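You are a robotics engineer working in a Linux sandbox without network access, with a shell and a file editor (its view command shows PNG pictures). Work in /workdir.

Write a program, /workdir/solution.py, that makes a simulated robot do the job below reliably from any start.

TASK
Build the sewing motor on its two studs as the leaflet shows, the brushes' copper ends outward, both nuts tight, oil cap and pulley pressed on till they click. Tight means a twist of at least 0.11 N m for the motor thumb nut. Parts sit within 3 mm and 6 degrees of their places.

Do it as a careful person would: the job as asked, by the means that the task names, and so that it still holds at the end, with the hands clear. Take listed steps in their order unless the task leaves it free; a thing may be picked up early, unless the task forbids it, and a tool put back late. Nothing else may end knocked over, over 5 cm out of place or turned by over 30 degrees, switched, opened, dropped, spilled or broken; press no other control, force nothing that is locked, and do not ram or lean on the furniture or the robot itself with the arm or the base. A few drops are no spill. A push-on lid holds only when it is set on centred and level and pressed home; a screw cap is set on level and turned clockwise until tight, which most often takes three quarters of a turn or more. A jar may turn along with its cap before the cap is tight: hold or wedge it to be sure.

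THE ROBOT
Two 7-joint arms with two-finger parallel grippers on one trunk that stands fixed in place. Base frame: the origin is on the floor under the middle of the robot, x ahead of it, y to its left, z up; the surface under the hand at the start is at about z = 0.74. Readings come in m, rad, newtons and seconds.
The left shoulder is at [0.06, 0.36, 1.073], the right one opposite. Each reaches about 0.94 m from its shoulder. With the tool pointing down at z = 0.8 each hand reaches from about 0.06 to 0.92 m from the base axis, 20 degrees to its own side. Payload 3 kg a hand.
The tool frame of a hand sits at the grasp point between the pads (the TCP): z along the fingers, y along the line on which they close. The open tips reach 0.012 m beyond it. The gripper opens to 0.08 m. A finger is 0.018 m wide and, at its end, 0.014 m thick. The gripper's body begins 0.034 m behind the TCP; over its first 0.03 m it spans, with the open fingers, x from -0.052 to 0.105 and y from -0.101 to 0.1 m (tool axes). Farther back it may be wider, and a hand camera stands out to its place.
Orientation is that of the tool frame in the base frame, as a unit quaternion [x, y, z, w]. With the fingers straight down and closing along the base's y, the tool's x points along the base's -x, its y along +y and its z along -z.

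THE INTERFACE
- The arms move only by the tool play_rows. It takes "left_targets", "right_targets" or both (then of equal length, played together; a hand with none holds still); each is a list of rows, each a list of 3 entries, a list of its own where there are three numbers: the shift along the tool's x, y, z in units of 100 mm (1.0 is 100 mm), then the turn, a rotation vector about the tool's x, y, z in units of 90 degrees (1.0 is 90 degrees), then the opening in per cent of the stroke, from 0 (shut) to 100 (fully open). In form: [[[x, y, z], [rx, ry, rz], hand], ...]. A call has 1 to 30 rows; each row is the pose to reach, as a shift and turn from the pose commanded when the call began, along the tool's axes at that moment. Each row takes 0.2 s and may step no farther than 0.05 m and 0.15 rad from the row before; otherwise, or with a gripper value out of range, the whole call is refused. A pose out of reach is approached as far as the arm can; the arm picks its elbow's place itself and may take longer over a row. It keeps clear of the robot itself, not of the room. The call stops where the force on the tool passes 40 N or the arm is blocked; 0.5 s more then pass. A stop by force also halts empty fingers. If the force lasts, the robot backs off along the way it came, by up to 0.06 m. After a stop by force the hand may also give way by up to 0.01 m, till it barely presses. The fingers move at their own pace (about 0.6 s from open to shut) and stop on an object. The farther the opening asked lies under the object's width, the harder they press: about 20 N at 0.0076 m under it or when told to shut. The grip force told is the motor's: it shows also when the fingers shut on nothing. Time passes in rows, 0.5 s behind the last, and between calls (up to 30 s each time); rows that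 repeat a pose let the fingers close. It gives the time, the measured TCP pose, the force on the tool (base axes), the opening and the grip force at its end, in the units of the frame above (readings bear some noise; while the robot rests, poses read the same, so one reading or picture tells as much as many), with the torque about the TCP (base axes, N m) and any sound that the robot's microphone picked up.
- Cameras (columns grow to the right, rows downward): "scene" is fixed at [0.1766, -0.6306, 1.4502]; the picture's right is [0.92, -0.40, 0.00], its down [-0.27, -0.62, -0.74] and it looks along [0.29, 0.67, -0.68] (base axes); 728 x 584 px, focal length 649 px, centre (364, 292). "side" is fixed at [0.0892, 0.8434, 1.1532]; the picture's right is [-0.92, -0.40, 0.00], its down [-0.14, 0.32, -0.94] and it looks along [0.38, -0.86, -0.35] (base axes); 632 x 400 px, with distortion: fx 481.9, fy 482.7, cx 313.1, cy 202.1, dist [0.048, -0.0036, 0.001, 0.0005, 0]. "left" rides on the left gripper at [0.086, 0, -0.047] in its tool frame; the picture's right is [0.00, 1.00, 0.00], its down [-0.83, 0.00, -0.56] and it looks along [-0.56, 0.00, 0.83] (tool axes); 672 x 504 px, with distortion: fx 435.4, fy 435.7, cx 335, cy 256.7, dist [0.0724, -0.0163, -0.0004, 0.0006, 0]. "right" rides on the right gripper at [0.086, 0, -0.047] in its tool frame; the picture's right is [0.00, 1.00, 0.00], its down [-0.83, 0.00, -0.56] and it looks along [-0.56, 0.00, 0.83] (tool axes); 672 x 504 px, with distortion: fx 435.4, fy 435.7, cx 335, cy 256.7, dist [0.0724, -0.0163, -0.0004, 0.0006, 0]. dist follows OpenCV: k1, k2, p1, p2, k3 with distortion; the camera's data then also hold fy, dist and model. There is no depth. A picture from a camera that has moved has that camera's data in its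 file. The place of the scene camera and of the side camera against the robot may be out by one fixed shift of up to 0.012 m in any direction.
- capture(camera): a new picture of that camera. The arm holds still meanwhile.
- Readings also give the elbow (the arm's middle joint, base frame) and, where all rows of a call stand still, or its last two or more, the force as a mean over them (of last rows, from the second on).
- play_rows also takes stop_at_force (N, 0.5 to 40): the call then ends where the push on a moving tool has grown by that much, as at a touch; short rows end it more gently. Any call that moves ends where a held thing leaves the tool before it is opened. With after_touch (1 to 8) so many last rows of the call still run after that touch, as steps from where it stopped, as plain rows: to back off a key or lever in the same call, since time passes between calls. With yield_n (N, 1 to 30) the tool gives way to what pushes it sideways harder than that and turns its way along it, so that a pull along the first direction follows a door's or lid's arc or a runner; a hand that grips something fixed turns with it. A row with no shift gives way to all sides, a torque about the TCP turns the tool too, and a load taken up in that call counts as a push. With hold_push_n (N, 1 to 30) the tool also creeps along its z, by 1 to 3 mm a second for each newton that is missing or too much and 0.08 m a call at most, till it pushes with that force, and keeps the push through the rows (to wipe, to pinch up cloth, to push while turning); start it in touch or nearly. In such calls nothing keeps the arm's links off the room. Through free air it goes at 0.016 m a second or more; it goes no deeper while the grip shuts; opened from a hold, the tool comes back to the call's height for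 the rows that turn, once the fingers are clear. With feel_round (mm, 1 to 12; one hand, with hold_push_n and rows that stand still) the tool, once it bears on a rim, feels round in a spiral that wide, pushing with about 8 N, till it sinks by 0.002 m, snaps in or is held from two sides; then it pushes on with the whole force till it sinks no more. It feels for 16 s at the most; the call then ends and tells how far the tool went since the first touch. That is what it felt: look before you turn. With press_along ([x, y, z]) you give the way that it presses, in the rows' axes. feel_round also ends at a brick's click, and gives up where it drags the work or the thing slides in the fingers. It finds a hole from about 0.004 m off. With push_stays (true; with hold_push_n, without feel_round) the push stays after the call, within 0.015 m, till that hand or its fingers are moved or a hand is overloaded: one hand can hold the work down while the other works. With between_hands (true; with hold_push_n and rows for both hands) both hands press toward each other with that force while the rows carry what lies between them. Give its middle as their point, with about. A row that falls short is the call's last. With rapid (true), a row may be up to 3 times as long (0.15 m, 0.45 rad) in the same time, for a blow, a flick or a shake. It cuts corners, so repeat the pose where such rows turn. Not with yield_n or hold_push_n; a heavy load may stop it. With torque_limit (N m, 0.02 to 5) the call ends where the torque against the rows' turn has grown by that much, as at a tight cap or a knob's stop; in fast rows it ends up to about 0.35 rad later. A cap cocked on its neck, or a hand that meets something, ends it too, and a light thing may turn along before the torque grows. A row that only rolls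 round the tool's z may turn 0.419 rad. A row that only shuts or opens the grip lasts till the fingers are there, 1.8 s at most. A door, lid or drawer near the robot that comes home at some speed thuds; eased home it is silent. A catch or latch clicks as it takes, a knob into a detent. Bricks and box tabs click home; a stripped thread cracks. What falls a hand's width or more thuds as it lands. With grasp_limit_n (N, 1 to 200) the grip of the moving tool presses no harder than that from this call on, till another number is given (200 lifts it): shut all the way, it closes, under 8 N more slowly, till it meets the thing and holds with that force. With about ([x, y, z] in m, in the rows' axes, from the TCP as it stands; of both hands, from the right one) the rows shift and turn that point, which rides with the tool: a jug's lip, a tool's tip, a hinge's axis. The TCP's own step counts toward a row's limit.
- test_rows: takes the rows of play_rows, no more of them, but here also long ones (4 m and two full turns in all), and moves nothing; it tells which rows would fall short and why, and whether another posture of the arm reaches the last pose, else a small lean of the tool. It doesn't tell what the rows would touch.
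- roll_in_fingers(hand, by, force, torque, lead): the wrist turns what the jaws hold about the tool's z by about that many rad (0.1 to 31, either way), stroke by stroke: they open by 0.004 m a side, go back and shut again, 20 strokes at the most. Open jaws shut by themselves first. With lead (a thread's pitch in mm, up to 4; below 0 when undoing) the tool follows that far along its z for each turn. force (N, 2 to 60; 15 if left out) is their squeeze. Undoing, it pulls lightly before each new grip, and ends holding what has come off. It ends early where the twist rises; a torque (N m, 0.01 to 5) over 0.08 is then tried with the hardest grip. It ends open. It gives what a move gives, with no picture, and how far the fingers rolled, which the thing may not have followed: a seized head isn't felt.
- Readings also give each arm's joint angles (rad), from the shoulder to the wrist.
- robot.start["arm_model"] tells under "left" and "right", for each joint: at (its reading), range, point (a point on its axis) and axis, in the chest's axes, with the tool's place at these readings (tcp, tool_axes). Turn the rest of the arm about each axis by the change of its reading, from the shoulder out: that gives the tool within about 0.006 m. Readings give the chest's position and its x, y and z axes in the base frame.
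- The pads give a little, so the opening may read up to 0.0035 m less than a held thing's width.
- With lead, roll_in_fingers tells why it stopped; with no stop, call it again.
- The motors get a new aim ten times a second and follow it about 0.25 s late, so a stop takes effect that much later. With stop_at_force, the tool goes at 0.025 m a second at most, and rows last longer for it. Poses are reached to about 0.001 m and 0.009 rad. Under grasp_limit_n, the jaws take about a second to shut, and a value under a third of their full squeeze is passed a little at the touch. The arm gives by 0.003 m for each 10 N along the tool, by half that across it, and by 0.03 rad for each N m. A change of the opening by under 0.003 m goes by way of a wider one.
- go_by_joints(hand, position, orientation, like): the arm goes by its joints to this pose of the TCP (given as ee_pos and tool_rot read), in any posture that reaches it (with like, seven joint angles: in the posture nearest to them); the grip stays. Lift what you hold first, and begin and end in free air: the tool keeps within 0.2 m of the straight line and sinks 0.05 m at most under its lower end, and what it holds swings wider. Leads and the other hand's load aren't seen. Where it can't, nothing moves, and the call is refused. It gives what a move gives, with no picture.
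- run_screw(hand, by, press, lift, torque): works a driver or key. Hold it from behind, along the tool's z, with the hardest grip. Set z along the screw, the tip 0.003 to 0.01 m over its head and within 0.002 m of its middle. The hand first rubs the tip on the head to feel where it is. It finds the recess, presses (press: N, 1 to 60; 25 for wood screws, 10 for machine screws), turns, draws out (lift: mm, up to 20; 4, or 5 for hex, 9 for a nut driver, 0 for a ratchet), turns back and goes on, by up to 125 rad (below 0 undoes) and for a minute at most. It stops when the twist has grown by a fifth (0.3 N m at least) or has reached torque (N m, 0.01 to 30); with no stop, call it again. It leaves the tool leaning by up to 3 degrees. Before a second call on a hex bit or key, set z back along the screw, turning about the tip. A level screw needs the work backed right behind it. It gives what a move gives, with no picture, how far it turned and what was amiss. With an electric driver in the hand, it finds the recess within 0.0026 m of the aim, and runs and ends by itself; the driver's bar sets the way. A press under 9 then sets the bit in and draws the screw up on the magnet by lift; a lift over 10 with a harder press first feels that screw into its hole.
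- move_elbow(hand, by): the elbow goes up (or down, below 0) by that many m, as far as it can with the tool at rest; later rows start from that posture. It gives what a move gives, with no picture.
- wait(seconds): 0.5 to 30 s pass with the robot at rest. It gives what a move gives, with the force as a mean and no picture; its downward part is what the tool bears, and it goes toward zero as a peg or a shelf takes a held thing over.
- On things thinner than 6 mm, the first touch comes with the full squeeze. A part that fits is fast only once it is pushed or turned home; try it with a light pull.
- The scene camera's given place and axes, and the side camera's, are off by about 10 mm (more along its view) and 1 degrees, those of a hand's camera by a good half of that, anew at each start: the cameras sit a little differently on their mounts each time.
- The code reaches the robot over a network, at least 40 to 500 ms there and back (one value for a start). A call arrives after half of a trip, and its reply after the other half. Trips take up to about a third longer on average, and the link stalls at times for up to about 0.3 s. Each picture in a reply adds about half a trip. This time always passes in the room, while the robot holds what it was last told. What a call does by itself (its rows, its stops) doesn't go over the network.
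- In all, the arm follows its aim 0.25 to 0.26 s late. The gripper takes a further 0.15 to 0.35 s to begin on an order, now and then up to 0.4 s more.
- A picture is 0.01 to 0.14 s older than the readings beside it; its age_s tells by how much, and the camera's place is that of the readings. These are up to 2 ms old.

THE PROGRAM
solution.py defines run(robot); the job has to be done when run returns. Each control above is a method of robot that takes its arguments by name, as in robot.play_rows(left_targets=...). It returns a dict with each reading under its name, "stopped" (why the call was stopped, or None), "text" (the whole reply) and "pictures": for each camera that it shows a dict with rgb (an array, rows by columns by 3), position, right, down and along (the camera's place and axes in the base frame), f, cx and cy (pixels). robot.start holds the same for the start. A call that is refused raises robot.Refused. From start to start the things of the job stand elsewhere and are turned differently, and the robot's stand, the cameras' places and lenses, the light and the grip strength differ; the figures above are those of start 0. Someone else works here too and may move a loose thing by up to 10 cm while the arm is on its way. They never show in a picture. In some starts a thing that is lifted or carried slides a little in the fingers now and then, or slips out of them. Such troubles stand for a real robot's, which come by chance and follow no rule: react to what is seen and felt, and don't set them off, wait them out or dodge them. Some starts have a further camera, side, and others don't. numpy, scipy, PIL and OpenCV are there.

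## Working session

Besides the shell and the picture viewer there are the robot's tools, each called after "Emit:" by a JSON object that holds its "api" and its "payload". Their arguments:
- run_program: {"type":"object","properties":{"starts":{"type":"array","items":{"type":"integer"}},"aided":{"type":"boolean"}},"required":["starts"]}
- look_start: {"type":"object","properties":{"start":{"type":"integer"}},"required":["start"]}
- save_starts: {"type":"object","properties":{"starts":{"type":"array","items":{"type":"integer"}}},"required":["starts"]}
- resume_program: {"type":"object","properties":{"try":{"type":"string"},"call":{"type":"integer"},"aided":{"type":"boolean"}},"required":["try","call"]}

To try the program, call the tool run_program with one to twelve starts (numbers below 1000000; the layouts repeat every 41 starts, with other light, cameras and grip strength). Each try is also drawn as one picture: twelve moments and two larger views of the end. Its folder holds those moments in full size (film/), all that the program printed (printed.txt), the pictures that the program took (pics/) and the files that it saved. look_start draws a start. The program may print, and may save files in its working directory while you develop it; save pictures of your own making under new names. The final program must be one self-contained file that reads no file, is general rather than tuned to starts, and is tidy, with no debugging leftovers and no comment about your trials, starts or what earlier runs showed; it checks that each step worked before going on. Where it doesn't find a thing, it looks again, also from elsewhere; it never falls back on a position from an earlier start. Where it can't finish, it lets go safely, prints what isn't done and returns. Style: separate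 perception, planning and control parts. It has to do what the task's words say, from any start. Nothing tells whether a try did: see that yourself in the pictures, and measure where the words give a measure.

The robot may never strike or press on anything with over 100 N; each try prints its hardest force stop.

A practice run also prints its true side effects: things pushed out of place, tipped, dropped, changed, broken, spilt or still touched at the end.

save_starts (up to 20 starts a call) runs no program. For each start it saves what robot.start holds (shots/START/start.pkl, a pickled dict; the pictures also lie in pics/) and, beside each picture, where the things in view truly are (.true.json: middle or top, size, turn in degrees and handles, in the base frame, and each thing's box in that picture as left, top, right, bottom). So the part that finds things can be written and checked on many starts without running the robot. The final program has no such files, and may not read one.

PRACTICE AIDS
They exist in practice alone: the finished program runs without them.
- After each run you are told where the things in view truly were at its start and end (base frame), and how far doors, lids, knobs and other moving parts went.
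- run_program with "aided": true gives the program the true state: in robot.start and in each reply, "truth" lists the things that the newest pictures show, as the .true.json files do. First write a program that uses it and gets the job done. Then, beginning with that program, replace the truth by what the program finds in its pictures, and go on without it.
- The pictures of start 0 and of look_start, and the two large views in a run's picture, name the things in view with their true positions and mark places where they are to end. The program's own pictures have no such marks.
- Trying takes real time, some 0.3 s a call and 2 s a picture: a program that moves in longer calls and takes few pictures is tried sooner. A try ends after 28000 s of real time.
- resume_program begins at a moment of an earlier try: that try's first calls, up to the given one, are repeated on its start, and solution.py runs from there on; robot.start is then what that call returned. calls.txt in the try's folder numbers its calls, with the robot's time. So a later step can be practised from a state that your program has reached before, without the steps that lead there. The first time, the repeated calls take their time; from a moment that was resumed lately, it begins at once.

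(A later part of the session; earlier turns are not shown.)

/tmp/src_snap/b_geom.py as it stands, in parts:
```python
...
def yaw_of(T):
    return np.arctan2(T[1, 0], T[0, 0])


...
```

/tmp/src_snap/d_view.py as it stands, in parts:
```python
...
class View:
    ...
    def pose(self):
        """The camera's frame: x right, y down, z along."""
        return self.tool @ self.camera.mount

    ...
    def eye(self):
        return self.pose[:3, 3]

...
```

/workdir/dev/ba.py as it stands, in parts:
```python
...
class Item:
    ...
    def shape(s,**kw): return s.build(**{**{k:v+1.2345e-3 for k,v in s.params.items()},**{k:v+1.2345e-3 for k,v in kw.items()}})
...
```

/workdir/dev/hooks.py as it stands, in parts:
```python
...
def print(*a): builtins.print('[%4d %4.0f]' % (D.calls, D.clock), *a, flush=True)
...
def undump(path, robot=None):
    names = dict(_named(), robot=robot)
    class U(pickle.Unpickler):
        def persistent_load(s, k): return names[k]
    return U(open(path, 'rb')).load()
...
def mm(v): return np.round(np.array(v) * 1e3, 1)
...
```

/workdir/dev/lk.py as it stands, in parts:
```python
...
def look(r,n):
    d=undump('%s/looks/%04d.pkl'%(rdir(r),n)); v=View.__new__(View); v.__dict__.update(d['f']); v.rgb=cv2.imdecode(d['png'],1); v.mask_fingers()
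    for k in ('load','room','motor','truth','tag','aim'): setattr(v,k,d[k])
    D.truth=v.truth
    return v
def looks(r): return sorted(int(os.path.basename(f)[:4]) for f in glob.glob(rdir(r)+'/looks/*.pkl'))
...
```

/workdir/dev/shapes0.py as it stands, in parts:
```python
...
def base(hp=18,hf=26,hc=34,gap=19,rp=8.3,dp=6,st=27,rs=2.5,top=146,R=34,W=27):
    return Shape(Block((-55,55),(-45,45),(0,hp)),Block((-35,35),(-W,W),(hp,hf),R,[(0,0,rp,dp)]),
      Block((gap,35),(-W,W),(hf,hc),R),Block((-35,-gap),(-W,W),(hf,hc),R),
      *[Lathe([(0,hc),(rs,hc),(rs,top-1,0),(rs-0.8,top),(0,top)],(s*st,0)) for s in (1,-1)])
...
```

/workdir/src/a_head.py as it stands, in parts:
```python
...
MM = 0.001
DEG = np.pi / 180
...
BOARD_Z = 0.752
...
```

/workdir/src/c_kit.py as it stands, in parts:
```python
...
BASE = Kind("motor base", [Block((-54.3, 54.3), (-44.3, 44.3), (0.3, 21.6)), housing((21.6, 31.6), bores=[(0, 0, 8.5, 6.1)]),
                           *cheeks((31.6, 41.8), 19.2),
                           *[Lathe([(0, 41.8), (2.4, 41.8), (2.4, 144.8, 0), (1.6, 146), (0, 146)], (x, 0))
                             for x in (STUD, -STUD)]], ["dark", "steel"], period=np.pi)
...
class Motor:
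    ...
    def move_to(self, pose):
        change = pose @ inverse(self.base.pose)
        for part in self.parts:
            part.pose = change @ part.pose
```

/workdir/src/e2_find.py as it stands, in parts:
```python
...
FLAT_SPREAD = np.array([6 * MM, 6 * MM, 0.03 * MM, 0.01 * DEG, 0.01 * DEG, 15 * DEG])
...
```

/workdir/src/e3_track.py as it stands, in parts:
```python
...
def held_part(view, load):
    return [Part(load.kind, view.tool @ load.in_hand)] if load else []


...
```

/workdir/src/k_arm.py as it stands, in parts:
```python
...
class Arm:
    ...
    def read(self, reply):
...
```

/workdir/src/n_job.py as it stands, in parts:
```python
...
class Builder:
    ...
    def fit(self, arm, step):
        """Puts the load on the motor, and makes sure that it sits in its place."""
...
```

```bash
cd /workdir; cut -c1-200 runs/024_start0/printed.txt | head -215
```

```text
[  66    0] == lower bush
[  66    0]   plan right bearing bush lean 0 head -45 c0.2 open+14  
[  70  127]   resight bearing bush at [ 492.8 -333.2    7. ] tilt 0 yaw -0 m0.72 truth-[ 0.2  0.2 -0. ] tilt0 moved [-0.4  0.1  0. ]
[  76  136]   gripped w14.8 in hand [ 0.5 -0.  21.2] vs [ 0.7  0.  21.2] m0.55
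[  81  145]   load m0.59 w14.8 
[  81  145]   miss(tool) [-0.1 -0. ] z194.2 pose-aim [ 0.  -0.   0.3] base [434.   63.1] 60.30 m0.59 F [ 0.01  0.09 -0.24]
[  85  156]   load m0.47 w14.8 
[  85  156]   miss(tool) [-0.1 -0.6] z58.3 pose-aim [-0.1  0.7  0.2] base [434.1  63.3] 60.32 m0.44 F [ 0.01  0.07 -0.09]
[  89  163]   settled in 4: left [0.1 0.1]
[  91  164]   load m0.40 w14.8 
[  91  164]   miss(tool) [0.2 0.2] z58.8 pose-aim [-0.3 -0.2 -0.3] base [434.   63.3] 60.29 m0.44 F [-0.07  0.25 -0.3 ]
[  95  170]   seated bearing bush at [433.8  62.6  32.1] tilt 1 yaw 60 m0.46 truth-[ 0.2  0.4 -0.1] tilt0 off [-0.   0.1  0.1]
[  96  174] == lower wick
[  96  174]   plan right oil wick lean -0 head -136 c0.8 open+14  
[ 101  181]   resight oil wick at [ 379.9 -145.8    9.4] tilt 0 yaw 5 m0.65 truth-[ 0.1 -0.2 -0.4] tilt0 moved [ 0.   0.4 -0. ]
[ 107  190]   gripped w26.4 in hand [-0.6 -0.1 14.8] vs [ 0.7 -0.3 14.8] m0.56
[ 112  198]   load m0.51 w26.4 
[ 112  198]   miss(tool) [ 0.7 -0. ] z186.9 pose-aim [0.4 0.2 0.4] base [433.9  63.1] 60.20 m0.55 F [ 0.07 -0.18 -0.14]
[ 116  208]   load m0.55 w26.4 
[ 116  208]   miss(tool) [0.2 0.5] z58.2 pose-aim [ 0.  -0.2  0.3] base [433.9  63.2] 60.25 m0.45 F [-0.05 -0.19 -0.18]
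[ 120  214]   seated oil wick at [434.   63.3  35.7] tilt 1 yaw 61 m0.75 truth-[-0.  -0.3 -0.7] tilt0 off [-0.1  0.2  0.7]
[ 121  217] == brush plate
[ 121  217]   plan left brush plate lean -0 head 2 c1.5 open+14  
[ 127  228]   resight brush plate at [414.  423.1   8. ] tilt 0 yaw 2 m0.65 truth-[-0.  -0.1  0. ] tilt0 moved [0.4 0.3 0. ]
[ 133  237]   gripped w53.3 in hand [ 0.1 -0.1 13.1] vs [ 0.4  0.  13.1] m0.46
[ 138  247]   load m0.42 w53.5 
[ 138  247]   miss(tool) [ 0.5 -0.3] z186.1 pose-aim [-0.2  0.4  0.1] base [433.9  62.8] 60.42 m0.51 F [ 0.01  0.16 -0.22]
[ 142  252]   load m0.42 w53.5 
[ 142  252]   miss(tool) [0.1 0.4] z162.1 pose-aim [-0.2  0.2 -0. ] base [434.2  62.8] 60.50 m0.48 F [-0.22 -0.17 -0.44]
[ 143  259]   pushed: short -1.5 F [-0.2 -0.4 -0.1] 
[ 147  264]   seated brush plate at [433.9  63.4  49.9] tilt 0 yaw 60 m0.60 truth-[ 0.1 -0.4  0.1] tilt0 off [-0.1  0.2 -0. ]
[ 148  267] == first brush
[ 148  267]   plan left carbon brush lean -0 head 24 c0.3 open+14  
[ 153  274]   resight carbon brush at [586.4 288.4   5.9] tilt 0 yaw 24 m0.69 truth-[0.6 0.6 0.1] tilt0 moved [ 0.3 -0.2  0. ]
[ 159  283]   gripped w15.1 in hand [ 0.3  0.4 18.1] vs [ 0.5  0.1 18.1] m0.50
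[ 164  291]   load m0.61 w15.1 
[ 164  291]   miss(tool) [ 0.5 -0.6] z190.4 pose-aim [ 0.3 -0.   0.1] base [433.8  62.4] 60.18 m0.58 F [-0.12  0.18  0.18]
[ 168  301]   load m0.58 w15.1 
[ 168  301]   miss(tool) [-0.7 -0. ] z70.5 pose-aim [ 0.3  0.2 -0.7] base [434.1  62.5] 60.38 m0.48 F [ 0.01 -0.02 -0.1 ]
[ 176  313]   settled in 8: left [0.2 0.2]
[ 178  314]   load m0.57 w15.1 
[ 178  314]   miss(tool) [0.5 0.3] z70.4 pose-aim [-0.5  0.2 -0.6] base [434.1  62.7] 60.38 m0.40 F [ 0.2   0.18 -0.14]
[ 182  321]   settled in 4: left [ 0.1 -0. ]
[ 183  322]     . play_rows z66.6 F [0.3 0.  0.6] T [ 0.    0.02 -0.01] stopped in row 2 (left hand): FORCE;  lies on the row's line, as far along as th
[ 184  323]   pushed: short -0.1 F [-0.3  0.2  2.5] 
[ 188  328]   seated carbon brush at [419.2  71.6  50.9] tilt 2 yaw 61 m0.68 truth-[-0.2  0.4  0.1] tilt0 off [-0.3  0.3  0.2]
[ 189  331] == second brush
[ 189  331]   plan left carbon brush lean 0 head 128 c0.3 open+14  
[ 194  338]   resight carbon brush at [573.7  54.    5.9] tilt 0 yaw -52 m0.55 truth-[0.3 0.  0.1] tilt0 moved [-0.1  0.   0. ]
[ 200  348]   gripped w14.8 in hand [ 0.8 -0.3 18.1] vs [ 1.2 -0.1 18.1] m0.54
[ 205  356]   load m0.62 w14.8 
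[ 205  356]   miss(tool) [ 0.2 -1.2] z190.4 pose-aim [0.1 0.4 0.1] base [433.7  63. ] 60.29 m0.49 F [ 0.38  0.16 -0.03]
[ 209  365]   load m0.58 w14.8 
[ 209  365]   miss(tool) [-0.6  0.3] z70.8 pose-aim [ 0.3  0.1 -1. ] base [433.5  62.9] 60.32 m0.31 F [-0.1   0.26  0.03]
[ 212  370]   settled in 3: left [ 0.1 -0.2]
[ 214  372]   load m0.55 w14.8 
[ 214  372]   miss(tool) [0.2 0.3] z70.7 pose-aim [ 0.1  0.2 -0.9] base [434.   62.7] 60.54 m0.37 F [-0.06 -0.03 -0.25]
[ 215  374]   pushed: short 0.0 F [-0.4  0.3  2.1] 
[ 219  379]   seated carbon brush at [447.6  55.1  51.4] tilt 1 yaw -118 m0.57 truth-[-0.6 -0.1 -0.4] tilt0 off [-1.1  0.6  0.7]
[ 220  382] == field stack
[ 220  382]   plan right field stack lean -0 head 169 c0.7 open+14  
[ 227  399]   resight field stack at [341.2 341.   23.8] tilt 0 yaw 170 m0.60 truth-[-0.2  0.   0.2] tilt0 moved [ 1.  -0.1  0. ]
[ 231  407]   settled in 1: left [-0.2 -0.2]
[ 234  410]   gripped w54.0 in hand [ 0.4 -0.  33.7] vs [ 0.5  0.1 33.7] m0.44
[ 239  419]   load m0.53 w54.0 
[ 239  419]   miss(tool) [ 0.2 -0.1] z207.2 pose-aim [-0.6 -0.2 -0.2] base [434.4  63.2] 60.05 m0.57 F [-0.03 -0.28 -3.81]
[ 243  425]   load m0.53 w54.0 
[ 243  425]   miss(tool) [-0.4 -0.1] z183.0 pose-aim [ 0.1 -0.  -0.3] base [434.3  62.9] 59.97 m0.57 F [-0.05 -0.05 -3.87]
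[ 244  431]   pushed: short 0.1 F [ 0.9  1.4 -1. ] 
[ 248  436]   seated field stack at [433.7  62.9  81.7] tilt 0 yaw 60 m0.64 truth-[0.3 0.1 0.3] tilt0 off [-0.6  0.2 -0. ]
[ 249  439] == armature
[ 249  439]   plan right armature lean -20 head -89 c4.3 open+9  PUT lean 70 tilt 0 at [514.6 295.2]
[ 253  446]   resight armature at [467.5 314.5  16.9] tilt 90 yaw 91 m0.62 truth-[-0.5  0.5  0.1] tilt90 moved [ 0.7 -0.5  0. ]
[ 259  455]   gripped w33.6 in hand [-47.5   0.1  21.7] vs [-47.4   0.7  21.7] m0.40
[ 265  466]   load m0.75 w33.6 SLID [ 0.4 -0.1 -0.5] 0.1 deg
[ 267  470]     . play_rows z64.8 F [-0.5 -0.4 -2. ] T [-0.02  0.    0.01] stopped in row 4 (right hand): FORCE;  lies on the row's line, as far along as t
[ 268  472]     . play_rows z54.9 F [-0.9 -0.5  0.2] T [-0.01 -0.05 -0.02] stopped in row 3 (right hand): FORCE;  lies on the row's line, as far along as t
[ 270  480]     . play_rows z54.8 F [ 1.  -1.3  2.4] T [-0.04  0.03  0.01] stopped in row 2 (right hand): it sank and bears again, or is held from two sides; the commanded pose is now t the right tool
[ 273  499]     . play_rows z54.5 F [0.4 2.4 5.8] T [ 0.08 -0.04 -0.01]  the right tool went since the first touch: [-0.0021, -0.0002, -0.0003]
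[ 273  499]   pushed: short 1.2 F [ 0.15 -1.05  5.57] 
[ 275  503] == armature
[ 275  503]   plan right armature lean 0 head -75 c0.6 open+14  
[ 281  512]   resight armature at [514.1 295.4  63.1] tilt 0 yaw 0 m0.60 truth-[-0.1 -0.4 -0.1] tilt0 moved [-0.5  0.3  0.1]
[ 287  521]   gripped w6.1 in hand [  0.9  -0.1 111.2] vs [  0.9  -0.  111.2] m0.67
[ 291  528]   load m0.66 w6.1 
[ 291  528]   miss(tool) [-1.3  0.1] z283.9 pose-aim [ 0.  -0.   0.1] base [434.2  63.2] 60.01 m0.54 F [-0.2  -0.19 -2.27]
[ 295  536]   load m0.58 w6.1 
[ 295  536]   miss(tool) [-0.   0.5] z213.3 pose-aim [ 0.1 -0.8  0.9] base [434.3  63. ] 60.16 m0.57 F [-0.14 -0.03 -1.9 ]
[ 296  542]   pushed: short -0.5 F [ 0.7 -0.7  0.9] 
[ 300  546]   seated armature at [433.8  62.9  89.7] tilt 1 yaw 60 m0.53 truth-[ 0.2  0.1 -1.7] tilt0 off [0.4 1.  1.7]
[ 301  550] == fan
[ 301  550]   plan right fan lean -0 head -135 c0.2 open+14  
[ 306  557]   resight fan at [460.2 -84.9  10.3] tilt 0 yaw 0 m0.52 truth-[-0.2 -0.1 -0.3] tilt0 moved [0.4 0.3 0. ]
[ 312  565]   gripped w38.4 in hand [ 0.1 -0.  12.5] vs [-0.5  0.3 12.5] m0.30
[ 317  572]   load m0.50 w38.4 SLID [-1.4  0.  -0.3] 0.6 deg
[ 317  572]   miss(tool) [ 0.9 -0. ] z185.5 pose-aim [-0.1 -0.1  0. ] base [434.4  62.9] 60.20 m0.53 F [-0.13  0.03 -0.37]
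[ 321  579]   load m0.50 w38.4 
[ 321  579]   miss(tool) [0.1 0.1] z164.3 pose-aim [-0.2  0.  -0.1] base [434.2  63.1] 60.10 m0.49 F [-0.21 -0.07 -0.13]
[ 322  581]   pushed: short 0.2 F [-0.3  0.3  0.7] 
[ 324  585]   pushed: short 0.4 F [-0.1  0.1  4.2] 
[ 328  590]   seated fan at [434.3  63.2 108.9] tilt 2 yaw 60 m0.53 truth-[-0.3 -0.2  0.1] tilt0 off [ 0.3  0.2 -0.1]
[ 329  593] == thrust washer
[ 329  593]   plan right thrust washer lean -0 head -134 c0.2 open+14  
[ 334  600]   resight thrust washer at [ 459.7 -154.8   10.8] tilt 0 yaw 1 m0.54 truth-[ 0.3 -0.2  0.2] tilt0 moved [-0.1  0.3 -0. ]
[ 340  609]   gripped w14.9 in hand [-1.5 -0.1 12.9] vs [ 0.1 -0.2 12.9] m0.44
[ 345  616]   load m0.43 w14.9 
[ 345  616]   miss(tool) [0.4 1. ] z185.4 pose-aim [ 1.  -0.6 -0.1] base [433.9  63.1] 60.44 m0.54 F [0.08 0.   0.01]
[ 349  623]   load m0.43 w14.9 
[ 349  623]   miss(tool) [ 1.3 -0.6] z165.5 pose-aim [-0.3 -0.5 -0.6] base [434.3  62.8] 60.06 m0.50 F [-0.07  0.01 -0.23]
[ 350  626]   settled in 1: left [-0.   0.1]
[ 351  628]   pushed: short 0.1 F [ 0.3 -0.1 -0.5] 
[ 353  631]   pushed: short 0.0 F [-0.1 -0.2  3.1] 
[ 357  636]   seated thrust washer at [433.9  63.2 115.4] tilt 0 yaw 60 m0.31 truth-[ 0.1 -0.2  0.6] tilt0 off [0.1 0.2 0. ]
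[ 358  639] == upper shield
[ 358  639]   plan left upper shield lean 0 head -90 c1.0 open+14  
[ 363  652] upper shield: the left arm didn't get there (out of reach)
[ 363  652] == upper shield
[ 363  652]   plan left upper shield lean -0 head 90 c0.8 open+14  
[ 367  661]   resight upper shield at [ 308.7 -236.7    8.9] tilt 20 yaw 90 m0.63 truth-[ 0.3 -0.3  0.1] tilt20 moved [0.  0.3 0.3]
[ 373  671]   gripped w53.5 in hand [ 0.3 -0.  24.8] vs [ 0.2 -0.1 24.8] m0.55
[ 378  679]   load m0.59 w53.5 
[ 378  679]   miss(tool) [-1.1  0.2] z198.2 pose-aim [-0.1  0.1 -0.2] base [433.7  62.1] 60.36 m0.50 F [-0.11 -0.01 -0.91]
[ 382  685]   load m0.55 w53.5 
[ 382  685]   miss(tool) [ 0.9 -0.2] z173.9 pose-aim [-0.9  0.6 -0.1] base [433.9  62. ] 60.36 m0.47 F [-0.08 -0.08 -0.63]
[ 383  688]   settled in 1: left [ 0.1 -0.1]
[ 384  690]     . play_rows z159.6 F [ 0.6  0.9 -0.4] T [-0.02  0.01 -0.01] stopped in row 5 (left hand): FORCE;  lies on the row's line, as far along as th
[ 385  691]     . play_rows z159.2 F [-0.3 -0.3 -1. ] T [-0.03 -0.01 -0.02] stopped in row 3 (left hand): FORCE;  lies on the row's line, as far along as th
[ 386  711]     . play_rows z124.7 F [ 9.  -9.2  5.2] T [ 0.05 -0.19  0.03]  the left tool went since the first touch: [-0.0016, 0.0018, -0.0001]
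[ 387  712]   pushed: short -0.1 F [ 8.5 -9.7  7.1] 
[ 391  717]   seated upper shield at [433.8  63.6 112.7] tilt 1 yaw 60 m0.56 truth-[ 0.2  0.4 -0.7] tilt0 off [0.2 0.9 0.4]
[ 392  720] == upper bush
[ 392  720]   plan right bearing bush lean -0 head -121 c0.5 open+14  
[ 399  735]   resight bearing bush at [330.  176.1   7. ] tilt 0 yaw -0 m0.64 truth-[ 0.  -0.1 -0. ] tilt0 moved [-0.   0.4  0. ]
[ 405  745]   gripped w14.8 in hand [-1.1 -0.  19.7] vs [-0.5  0.  19.7] m0.56
[ 410  751]   load m0.61 w14.8 
[ 410  751]   miss(tool) [0.5 0. ] z192.9 pose-aim [-0.2  0.2  0.1] base [434.2  63.4] 60.37 m0.55 F [-0.03  0.01 -0.11]
[ 414  757]   load m0.62 w14.8 
[ 414  757]   miss(tool) [ 0.1 -0. ] z171.7 pose-aim [-0.1 -0.1 -0. ] base [434.3  63.1] 60.16 m0.54 F [-0.1  -0.02 -0.19]
[ 415  760]   pushed: short -0.1 F [ 0.3 -0.4  0.3] 
[ 417  763]   pushed: short -0.7 F [-0.2  0.   2.4] 
[ 421  768]   seated bearing bush at [433.6  63.4 125. ] tilt 1 yaw 60 m0.64 truth-[ 0.4 -0.4 -0. ] tilt0 off [-0.2  0.2 -0.5]
[ 422  771] == upper wick
[ 422  771]   plan right oil wick lean 0 head -104 c0.2 open+14  
[ 426  776]   resight oil wick at [380.1 226.2   9.4] tilt 0 yaw -1 m0.66 truth-[-0.1 -0.2 -0.4] tilt0 moved [ 0.3  0.4 -0. ]
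[ 432  786]   gripped w26.6 in hand [-0.7 -0.1 13.5] vs [ 0.4 -0.3 13.5] m0.47
[ 437  793]   load m0.47 w26.6 
[ 437  793]   miss(tool) [ 1.  -0.5] z186.3 pose-aim [-0.4  0.7 -0.1] base [434.   63.4] 60.34 m0.55 F [-0.2  -0.3   0.01]
[ 441  801]   load m0.53 w26.6 
[ 441  801]   miss(tool) [ 0.4 -0.6] z149.1 pose-aim [-0.8  1.1 -0.1] base [434.1  63.3] 60.12 m0.49 F [-0.06 -0.16  0.03]
[ 442  804]   settled in 1: left [0.  0.4]
[ 443  806]   pushed: short -0.5 F [0.7 0.4 2.8] 
[ 447  810]   seated oil wick at [434.3  63.1 128.5] tilt 1 yaw 60 m0.70 truth-[-0.3 -0.1 -0.5] tilt0 off [ 0.1 -0.2  0.1]
[ 448  813] == oil cap
[ 448  813]   plan left oil cap lean -0 head 31 c0.5 open+14  
[ 456  830]   resight oil cap at [ 322.9 -142.2    5. ] tilt 0 yaw 1 m0.61 truth-[ 0.1  0.2 -0. ] tilt0 moved [-0.   0.1  0. ]
[ 460  838]   settled in 1: left [0.7 0.1]
[ 463  841]   gripped w33.2 in hand [-0.1 -0.1 14.4] vs [ 0.6  0.  14.4] m0.40
[ 468  849]   load m0.40 w33.2 
[ 468  849]   miss(tool) [ 0.3 -0.3] z187.7 pose-aim [-0.5  0.3 -0.2] base [433.6  62.3] 60.14 m0.45 F [ 0.22  0.05 -0.03]
[ 472  856]   load m0.34 w33.2 
[ 472  856]   miss(tool) [0.1 1.2] z166.2 pose-aim [-0.3 -0.7  0.2] base [434.   62.4] 60.31 m0.42 F [-0.05 -0.05 -0.05]
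[ 473  860]   settled in 1: left [0.1 0.1]
[ 474  862]   pushed: short -0.3 F [ 0.3 -0.3 -0.5] 
[ 475  864]     . play_rows z138.9 F [-4.7  4.2 15.8] T [0.2  0.24 0.02]  heard: snap
[ 479  869]   seated oil cap at [433.8  63.6 130.7] tilt 2 yaw 60 m0.78 truth-[ 0.2  0.4 -0.7] tilt0 off [0.1 1.2 0.8]
[ 480  872] == first sleeve
[ 480  872]   plan left stud sleeve lean 0 head 29 c0.3 open+14  
[ 484  878]   resight stud sleeve at [ 379.6 -270.2    9. ] tilt 0 yaw -1 m0.66 truth-[0.4 0.2 0. ] tilt0 moved [-0.3 -0.1 -0. ]
[ 490  887]   gripped w11.0 in hand [-0.4  0.1 14.8] vs [-0.   0.  14.8] m0.56
[ 495  896]   load m0.58 w11.0 
[ 495  896]   miss(tool) [ 0.8 -0.3] z188.0 pose-aim [-0.3  0.4  0. ] base [434.   62.4] 60.40 m0.51 F [-0.07 -0.1  -0.11]
[ 499  901]   load m0.54 w11.0 
[ 499  901]   miss(tool) [-0.6 -0.1] z163.8 pose-aim [0.5 0.1 0. ] base [433.8  62.7] 60.41 m0.51 F [ 0.18  0.04 -0.22]
[ 503  909]   settled in 4: left [0.4 0.2]
[ 504  911]     . play_rows z139.4 F [0.5 0.  0.3] T [-0.05 -0.03  0.02] stopped in row 6 (left hand): FORCE;  lies on the row's line, as far along as th
[ 504  911]   pushed: short -0.2 F [0.5 0.  0.3] 
[ 508  916]   seated stud sleeve at [446.9  85.9 129.9] tilt 5 yaw 60 m0.60 truth-[0.1 0.1 0.1] tilt0 off [-0.   0.3  0.5]
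[ 509  919] == second sleeve
[ 509  919]   plan left stud sleeve lean -0 head 43 c0.3 open+14  
[ 513  924]   resight stud sleeve at [ 380.  -210.     8.9] tilt 0 yaw -3 m0.65 truth-[-0.   0.   0.1] tilt0 moved [ 0.2  0.3 -0. ]
[ 519  933]   gripped w11.4 in hand [-0.4  0.1 15.2] vs [ 0.2 -0.6 15.2] m0.54
[ 523  940]   load m0.57 w11.4 
[ 523  940]   miss(tool) [ 0.7 -0.5] z187.8 pose-aim [-0.3  0.   0.2] base [433.5  62.9] 60.03 m0.45 F [ 0.32 -0.03 -0.14]
[ 527  945]   load m0.55 w11.4 
[ 527  945]   miss(tool) [-0.5  0.2] z164.4 pose-aim [-0.1 -0.2 -0.2] base [433.4  62.8] 59.90 m0.38 F [-0.04  0.03 -0.22]
[ 528  950]     . play_rows z140.0 F [0.5 0.1 0.2] T [-0.03  0.04  0.01] stopped in row 6 (left hand): FORCE;  lies on the row's line, as far along as th
[ 530  956]     . play_rows z140.3 F [ 1.2  1.2 -0.2] T [0.04 0.01 0.02] stopped in row 2 (left hand): it sank and bears again, or is held from two sides; the commanded pose is now th the left tool we
[ 533  965]     . play_rows z140.5 F [ 6.3 -2.3  0. ] T [-0.03 -0.04  0.02] stopped in row 2 (left hand): it sank and bears again, or is held from two sides; the commanded pose is now th the left tool
[ 534  966]   pushed: short 1.7 F [2.9 0.4 5.4] 
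[ 538  972]   seated stud sleeve at [418.8  34.9 124.8] tilt 14 yaw 59 m0.21 truth-[1.2 5.1 5.2] tilt0 off [-0.1  0.  -1.1]
[ 539  974] == first nut
[ 539  974]   plan left thumb nut lean -0 head 45 c0.3 open+14  
[ 543  981]   resight thumb nut at [ 466.7 -235.2    7. ] tilt 0 yaw 0 m0.73  moved [-0.2  0.3  0. ]
[ 549  990]   gripped w17.1 in hand [ 0.   0.  17.7] vs [ 0.2 -0.  17.7] m0.68
[ 553  997]   load m0.71 w17.1 
[ 553  997] first nut: the motor isn't where it was
[ 559 1013]   load m0.66 w17.1 
[ 561 1017]     . play_rows z17.5 F [ 0.7 -0.5  0.1] T [ 0.    0.01 -0.01] stopped in row 5 (left hand): FORCE;  lies on the row's line, as far along as th
[ 563 1020] == first nut
[ 563 1020]   plan left thumb nut lean 0 head -14 c0.5 open+14  
[ 568 1027]   resight thumb nut at [ 418.8 -343.9    7. ] tilt 0 yaw 0 m0.76  moved [-0.   0.2  0. ]
[ 574 1036]   gripped w17.0 in hand [-0.9  0.  17.4] vs [-0.1  0.3 17.4] m0.55
[ 579 1045]   load m0.67 w17.0 
[ 579 1045] first nut: the motor isn't where it was
[ 586 1061]   load m0.62 w17.0 
[ 588 1066]     . play_rows z16.8 F [-0.5  0.7  0.1] T [ 0.    0.02 -0.01] stopped in row 5 (left hand): FORCE;  lies on the row's line, as far along as th
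[ 590 1069] == first nut
[ 590 1069]   plan left thumb nut lean 0 head 15 c0.3 open+14  
[ 595 1076]   resight thumb nut at [ 531.9 -109.     7. ] tilt 0 yaw 0 m0.70  moved [0.1 0.1 0. ]
[ 601 1085]   gripped w17.3 in hand [-0.6  0.1 17.3] vs [ 0.3 -0.5 17.3] m0.62
[ 605 1091]   load m0.64 w17.3 
[ 605 1091] first nut: the motor isn't where it was
[ 611 1107]   load m0.68 w17.3 
[ 613 1111]     . play_rows z17.2 F [ 0.3 -1.2 -0.3] T [-0.02 -0.03 -0.01] stopped in row 5 (left hand): FORCE;  lies on the row's line, as far along as th
[ 615 1114] == first nut
```

```bash
cd /workdir; export OMP_NUM_THREADS=1 OPENBLAS_NUM_THREADS=1; python - <<'EOF'
def sub(f,a,b,n=1):
    s=open(f).read(); assert s.count(a)>=1,(f,a); open(f,'w').write(s.replace(a,b) if n==0 else s.replace(a,b,n))
sub('src/c_kit.py','''        for part in self.parts:
            part.pose = change @ part.pose''','''        for part in self.parts[1:]:
            part.pose = change @ part.pose
        self.base.pose = pose''')
EOF
cat > dev/t16.py <<'EOF'
exec(open('/workdir/dev/lk.py').read().split("if __name__")[0])
r=sys.argv[1]
B=undump('/workdir/runs/022_start0/state/66.pkl').motor.base.pose
for n in looks(r):
    v=look(r,n)
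    if np.linalg.norm((v.tool-B)[:2,3])>0.04 or n>505: continue
    R=v.motor.base.pose[:3,:3]
    sc=[p for p in v.motor.parts[1:] if p.shape.radius>0.016]+held_part(v,v.load)
    out=[]
    for sp in (FLAT_SPREAD,np.array([6*MM,6*MM,6*MM,0.01*DEG,0.01*DEG,15*DEG])):
        T=fit([v],BASE.shape,B,sp,screens=sc)
        out.append(mm((T-B)[:3,3]@v.tool[:3,:3]))
    print(n,v.camera.side,v.tag,'z%.0f head %.0f'%(1e3*(v.tool[2,3]-BOARD_Z),yaw_of(v.tool)/DEG),*out,'orth %.0e'%np.abs(R.T@R-np.eye(3)).max())
EOF
python dev/t16.py 024
```

```text
81 right lower bush z194 head -120 [-0.3 -0.1 -0. ] [-0.3 -0.1 -0.1] orth 4e-16
85 right lower bush z58 head -120 [-0.5  0.  -0. ] [-0.2 -0.2 -0.7] orth 1e-15
91 right lower bush z59 head -120 [-0.4  0.1 -0. ] [-0.1 -0.1 -0.6] orth 2e-15
95 right lower bush z103 head -120 [ 0.1 -0.1 -0. ] [ 0.3 -0.1 -0.4] orth 5e-15
112 right lower wick z187 head -120 [-0.2  0.   0. ] [-0.4  0.1  0.6] orth 1e-14
116 right lower wick z58 head -120 [-0.4 -0.2 -0. ] [-0.1 -0.1 -0.6] orth 2e-14
120 right lower wick z104 head -120 [-0.2 -0.1 -0. ] [-0.  -0.1 -0.4] orth 4e-14
138 left brush plate z186 head 60 [0.  0.1 0. ] [-1.   0.   2.7] orth 8e-14
142 left brush plate z162 head 60 [0.1 0.3 0. ] [-1.   0.2  2.7] orth 2e-13
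147 left brush plate z103 head 60 [ 0.2  0.  -0. ] [-0.1  0.2  1. ] orth 3e-13
164 left first brush z190 head 61 [-0.4  0.2  0. ] [-0.7  0.2  2.1] orth 6e-13
168 left first brush z70 head 60 [-0.1  0.4  0. ] [-0.2  0.4  0.1] orth 1e-12
178 left first brush z70 head 60 [0.  0.2 0. ] [ 0.2 -0.2 -0.5] orth 2e-12
188 left first brush z106 head 60 [0.1 0.5 0. ] [-0.1  0.6  0.5] orth 5e-12
205 left second brush z190 head 60 [ 0.  -0.2  0. ] [-1.1 -0.5  3.5] orth 1e-11
209 left second brush z71 head 60 [-0.3  0.1 -0. ] [ 0.2 -0.1 -0.9] orth 2e-11
214 left second brush z71 head 60 [-0.   0.2 -0. ] [ 0.3  0.3 -0.7] orth 4e-11
219 left second brush z106 head 60 [-0.2 -0.2 -0. ] [ 0.3 -0.  -1.1] orth 8e-11
239 right field stack z207 head -119 [-0.6 -0.3 -0. ] [-0.4 -0.2 -0.9] orth 2e-10
243 right field stack z183 head -120 [-0.2 -0.3 -0. ] [-0.2 -0.3 -0.1] orth 3e-10
248 right field stack z135 head -120 [ 0.  -0.2 -0. ] [ 0.  -0.2 -0. ] orth 6e-10
291 right armature z284 head -120 [-0.5 -0.1  0. ] [-0.9  0.   3.1] orth 1e-09
295 right armature z213 head -120 [-0.4 -0.3 -0. ] [-0.4 -0.3  0.1] orth 3e-09
300 right armature z181 head -120 [-0.2  0.  -0. ] [-0.1  0.  -0.2] orth 5e-09
317 right fan z186 head -119 [-0.3 -0.4 -0. ] [-0.2 -0.4 -0.5] orth 1e-08
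321 right fan z164 head -119 [-0.4 -0.2 -0. ] [-0.   0.1 -1.2] orth 2e-08
328 right fan z160 head -119 [-0.4 -0.2 -0. ] [ 0.  -0.  -1.5] orth 4e-08
345 right thrust washer z185 head -119 [-0.2  0.  -0. ] [-0.2  0.  -0.2] orth 8e-08
349 right thrust washer z165 head -119 [-0.2 -0.4  0. ] [-0.2 -0.4 -0. ] orth 2e-07
357 right thrust washer z170 head -119 [-0.1  0.1 -0. ] [ 0.   0.2 -0.6] orth 3e-07
378 left upper shield z198 head 60 [-0.7  0.2  0. ] [-1.1  0.1  2.7] orth 7e-07
382 left upper shield z174 head 60 [-0.6  0.5  0. ] [-1.2 -0.   3.7] orth 1e-06
391 left upper shield z164 head 60 [-0.1 -0.2  0. ] [-0.4 -0.1  0.4] orth 3e-06
410 right upper bush z193 head -120 [-0.7  0.1 -0. ] [-0.6  0.1 -0.3] orth 5e-06
414 right upper bush z172 head -120 [-0.4 -0.3 -0. ] [-0.3 -0.2 -0.6] orth 1e-05
421 right upper bush z182 head -119 [-0.4  0.2 -0. ] [-0.3  0.1 -0.4] orth 2e-05
437 right upper wick z186 head -120 [-0.5  0.2 -0. ] [-0.4  0.2 -0.3] orth 4e-05
441 right upper wick z149 head -120 [-0.6 -0.  -0. ] [-0.5 -0.  -0.1] orth 8e-05
447 right upper wick z182 head -120 [-0.5  0.   0. ] [-0.5  0.1  0.1] orth 2e-04
468 left oil cap z188 head 60 [-0.6  0.1  0. ] [-1.1 -0.3  3.7] orth 3e-04
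472 left oil cap z166 head 60 [ 0.1  0.1 -0. ] [-0.6  0.   1.8] orth 7e-04
479 left oil cap z178 head 60 [-0. -0.  0.] [-0.4 -0.   0.9] orth 1e-03
495 left first sleeve z188 head 60 [-0.2  0.4  0. ] [-0.3  0.4  0.3] orth 3e-03
499 left first sleeve z164 head 61 [-0.1  0.1  0. ] [-0.3  0.1  0.7] orth 5e-03
```

```bash
cd /workdir; export OMP_NUM_THREADS=1 OPENBLAS_NUM_THREADS=1; python dev/lk.py 024 367 378 382 391; sed -n 64,69p runs/024_start0/calls.txt; sed -n 380,392p runs/024_start0/calls.txt; ls runs/024_start0/state
```

```text
64 121.2 s go_by_joints
65 122.7 s wait
66 120.8 s capture
67 123.2 s play_rows
68 125.7 s go_by_joints
69 127.1 s wait
380 683.5 s play_rows
381 685.0 s wait
382 685.4 s capture
383 687.7 s play_rows
384 689.7 s play_rows
385 691.2 s play_rows
386 710.7 s play_rows
387 711.8 s play_rows
388 714.2 s play_rows
389 716.0 s play_rows
390 717.4 s wait
391 717.8 s capture
392 720.2 s play_rows
121.pkl
148.pkl
189.pkl
220.pkl
249.pkl
275.pkl
301.pkl
329.pkl
358.pkl
363.pkl
392.pkl
422.pkl
448.pkl
480.pkl
509.pkl
539.pkl
563.pkl
590.pkl
615.pkl
642.pkl
66.pkl
96.pkl
```

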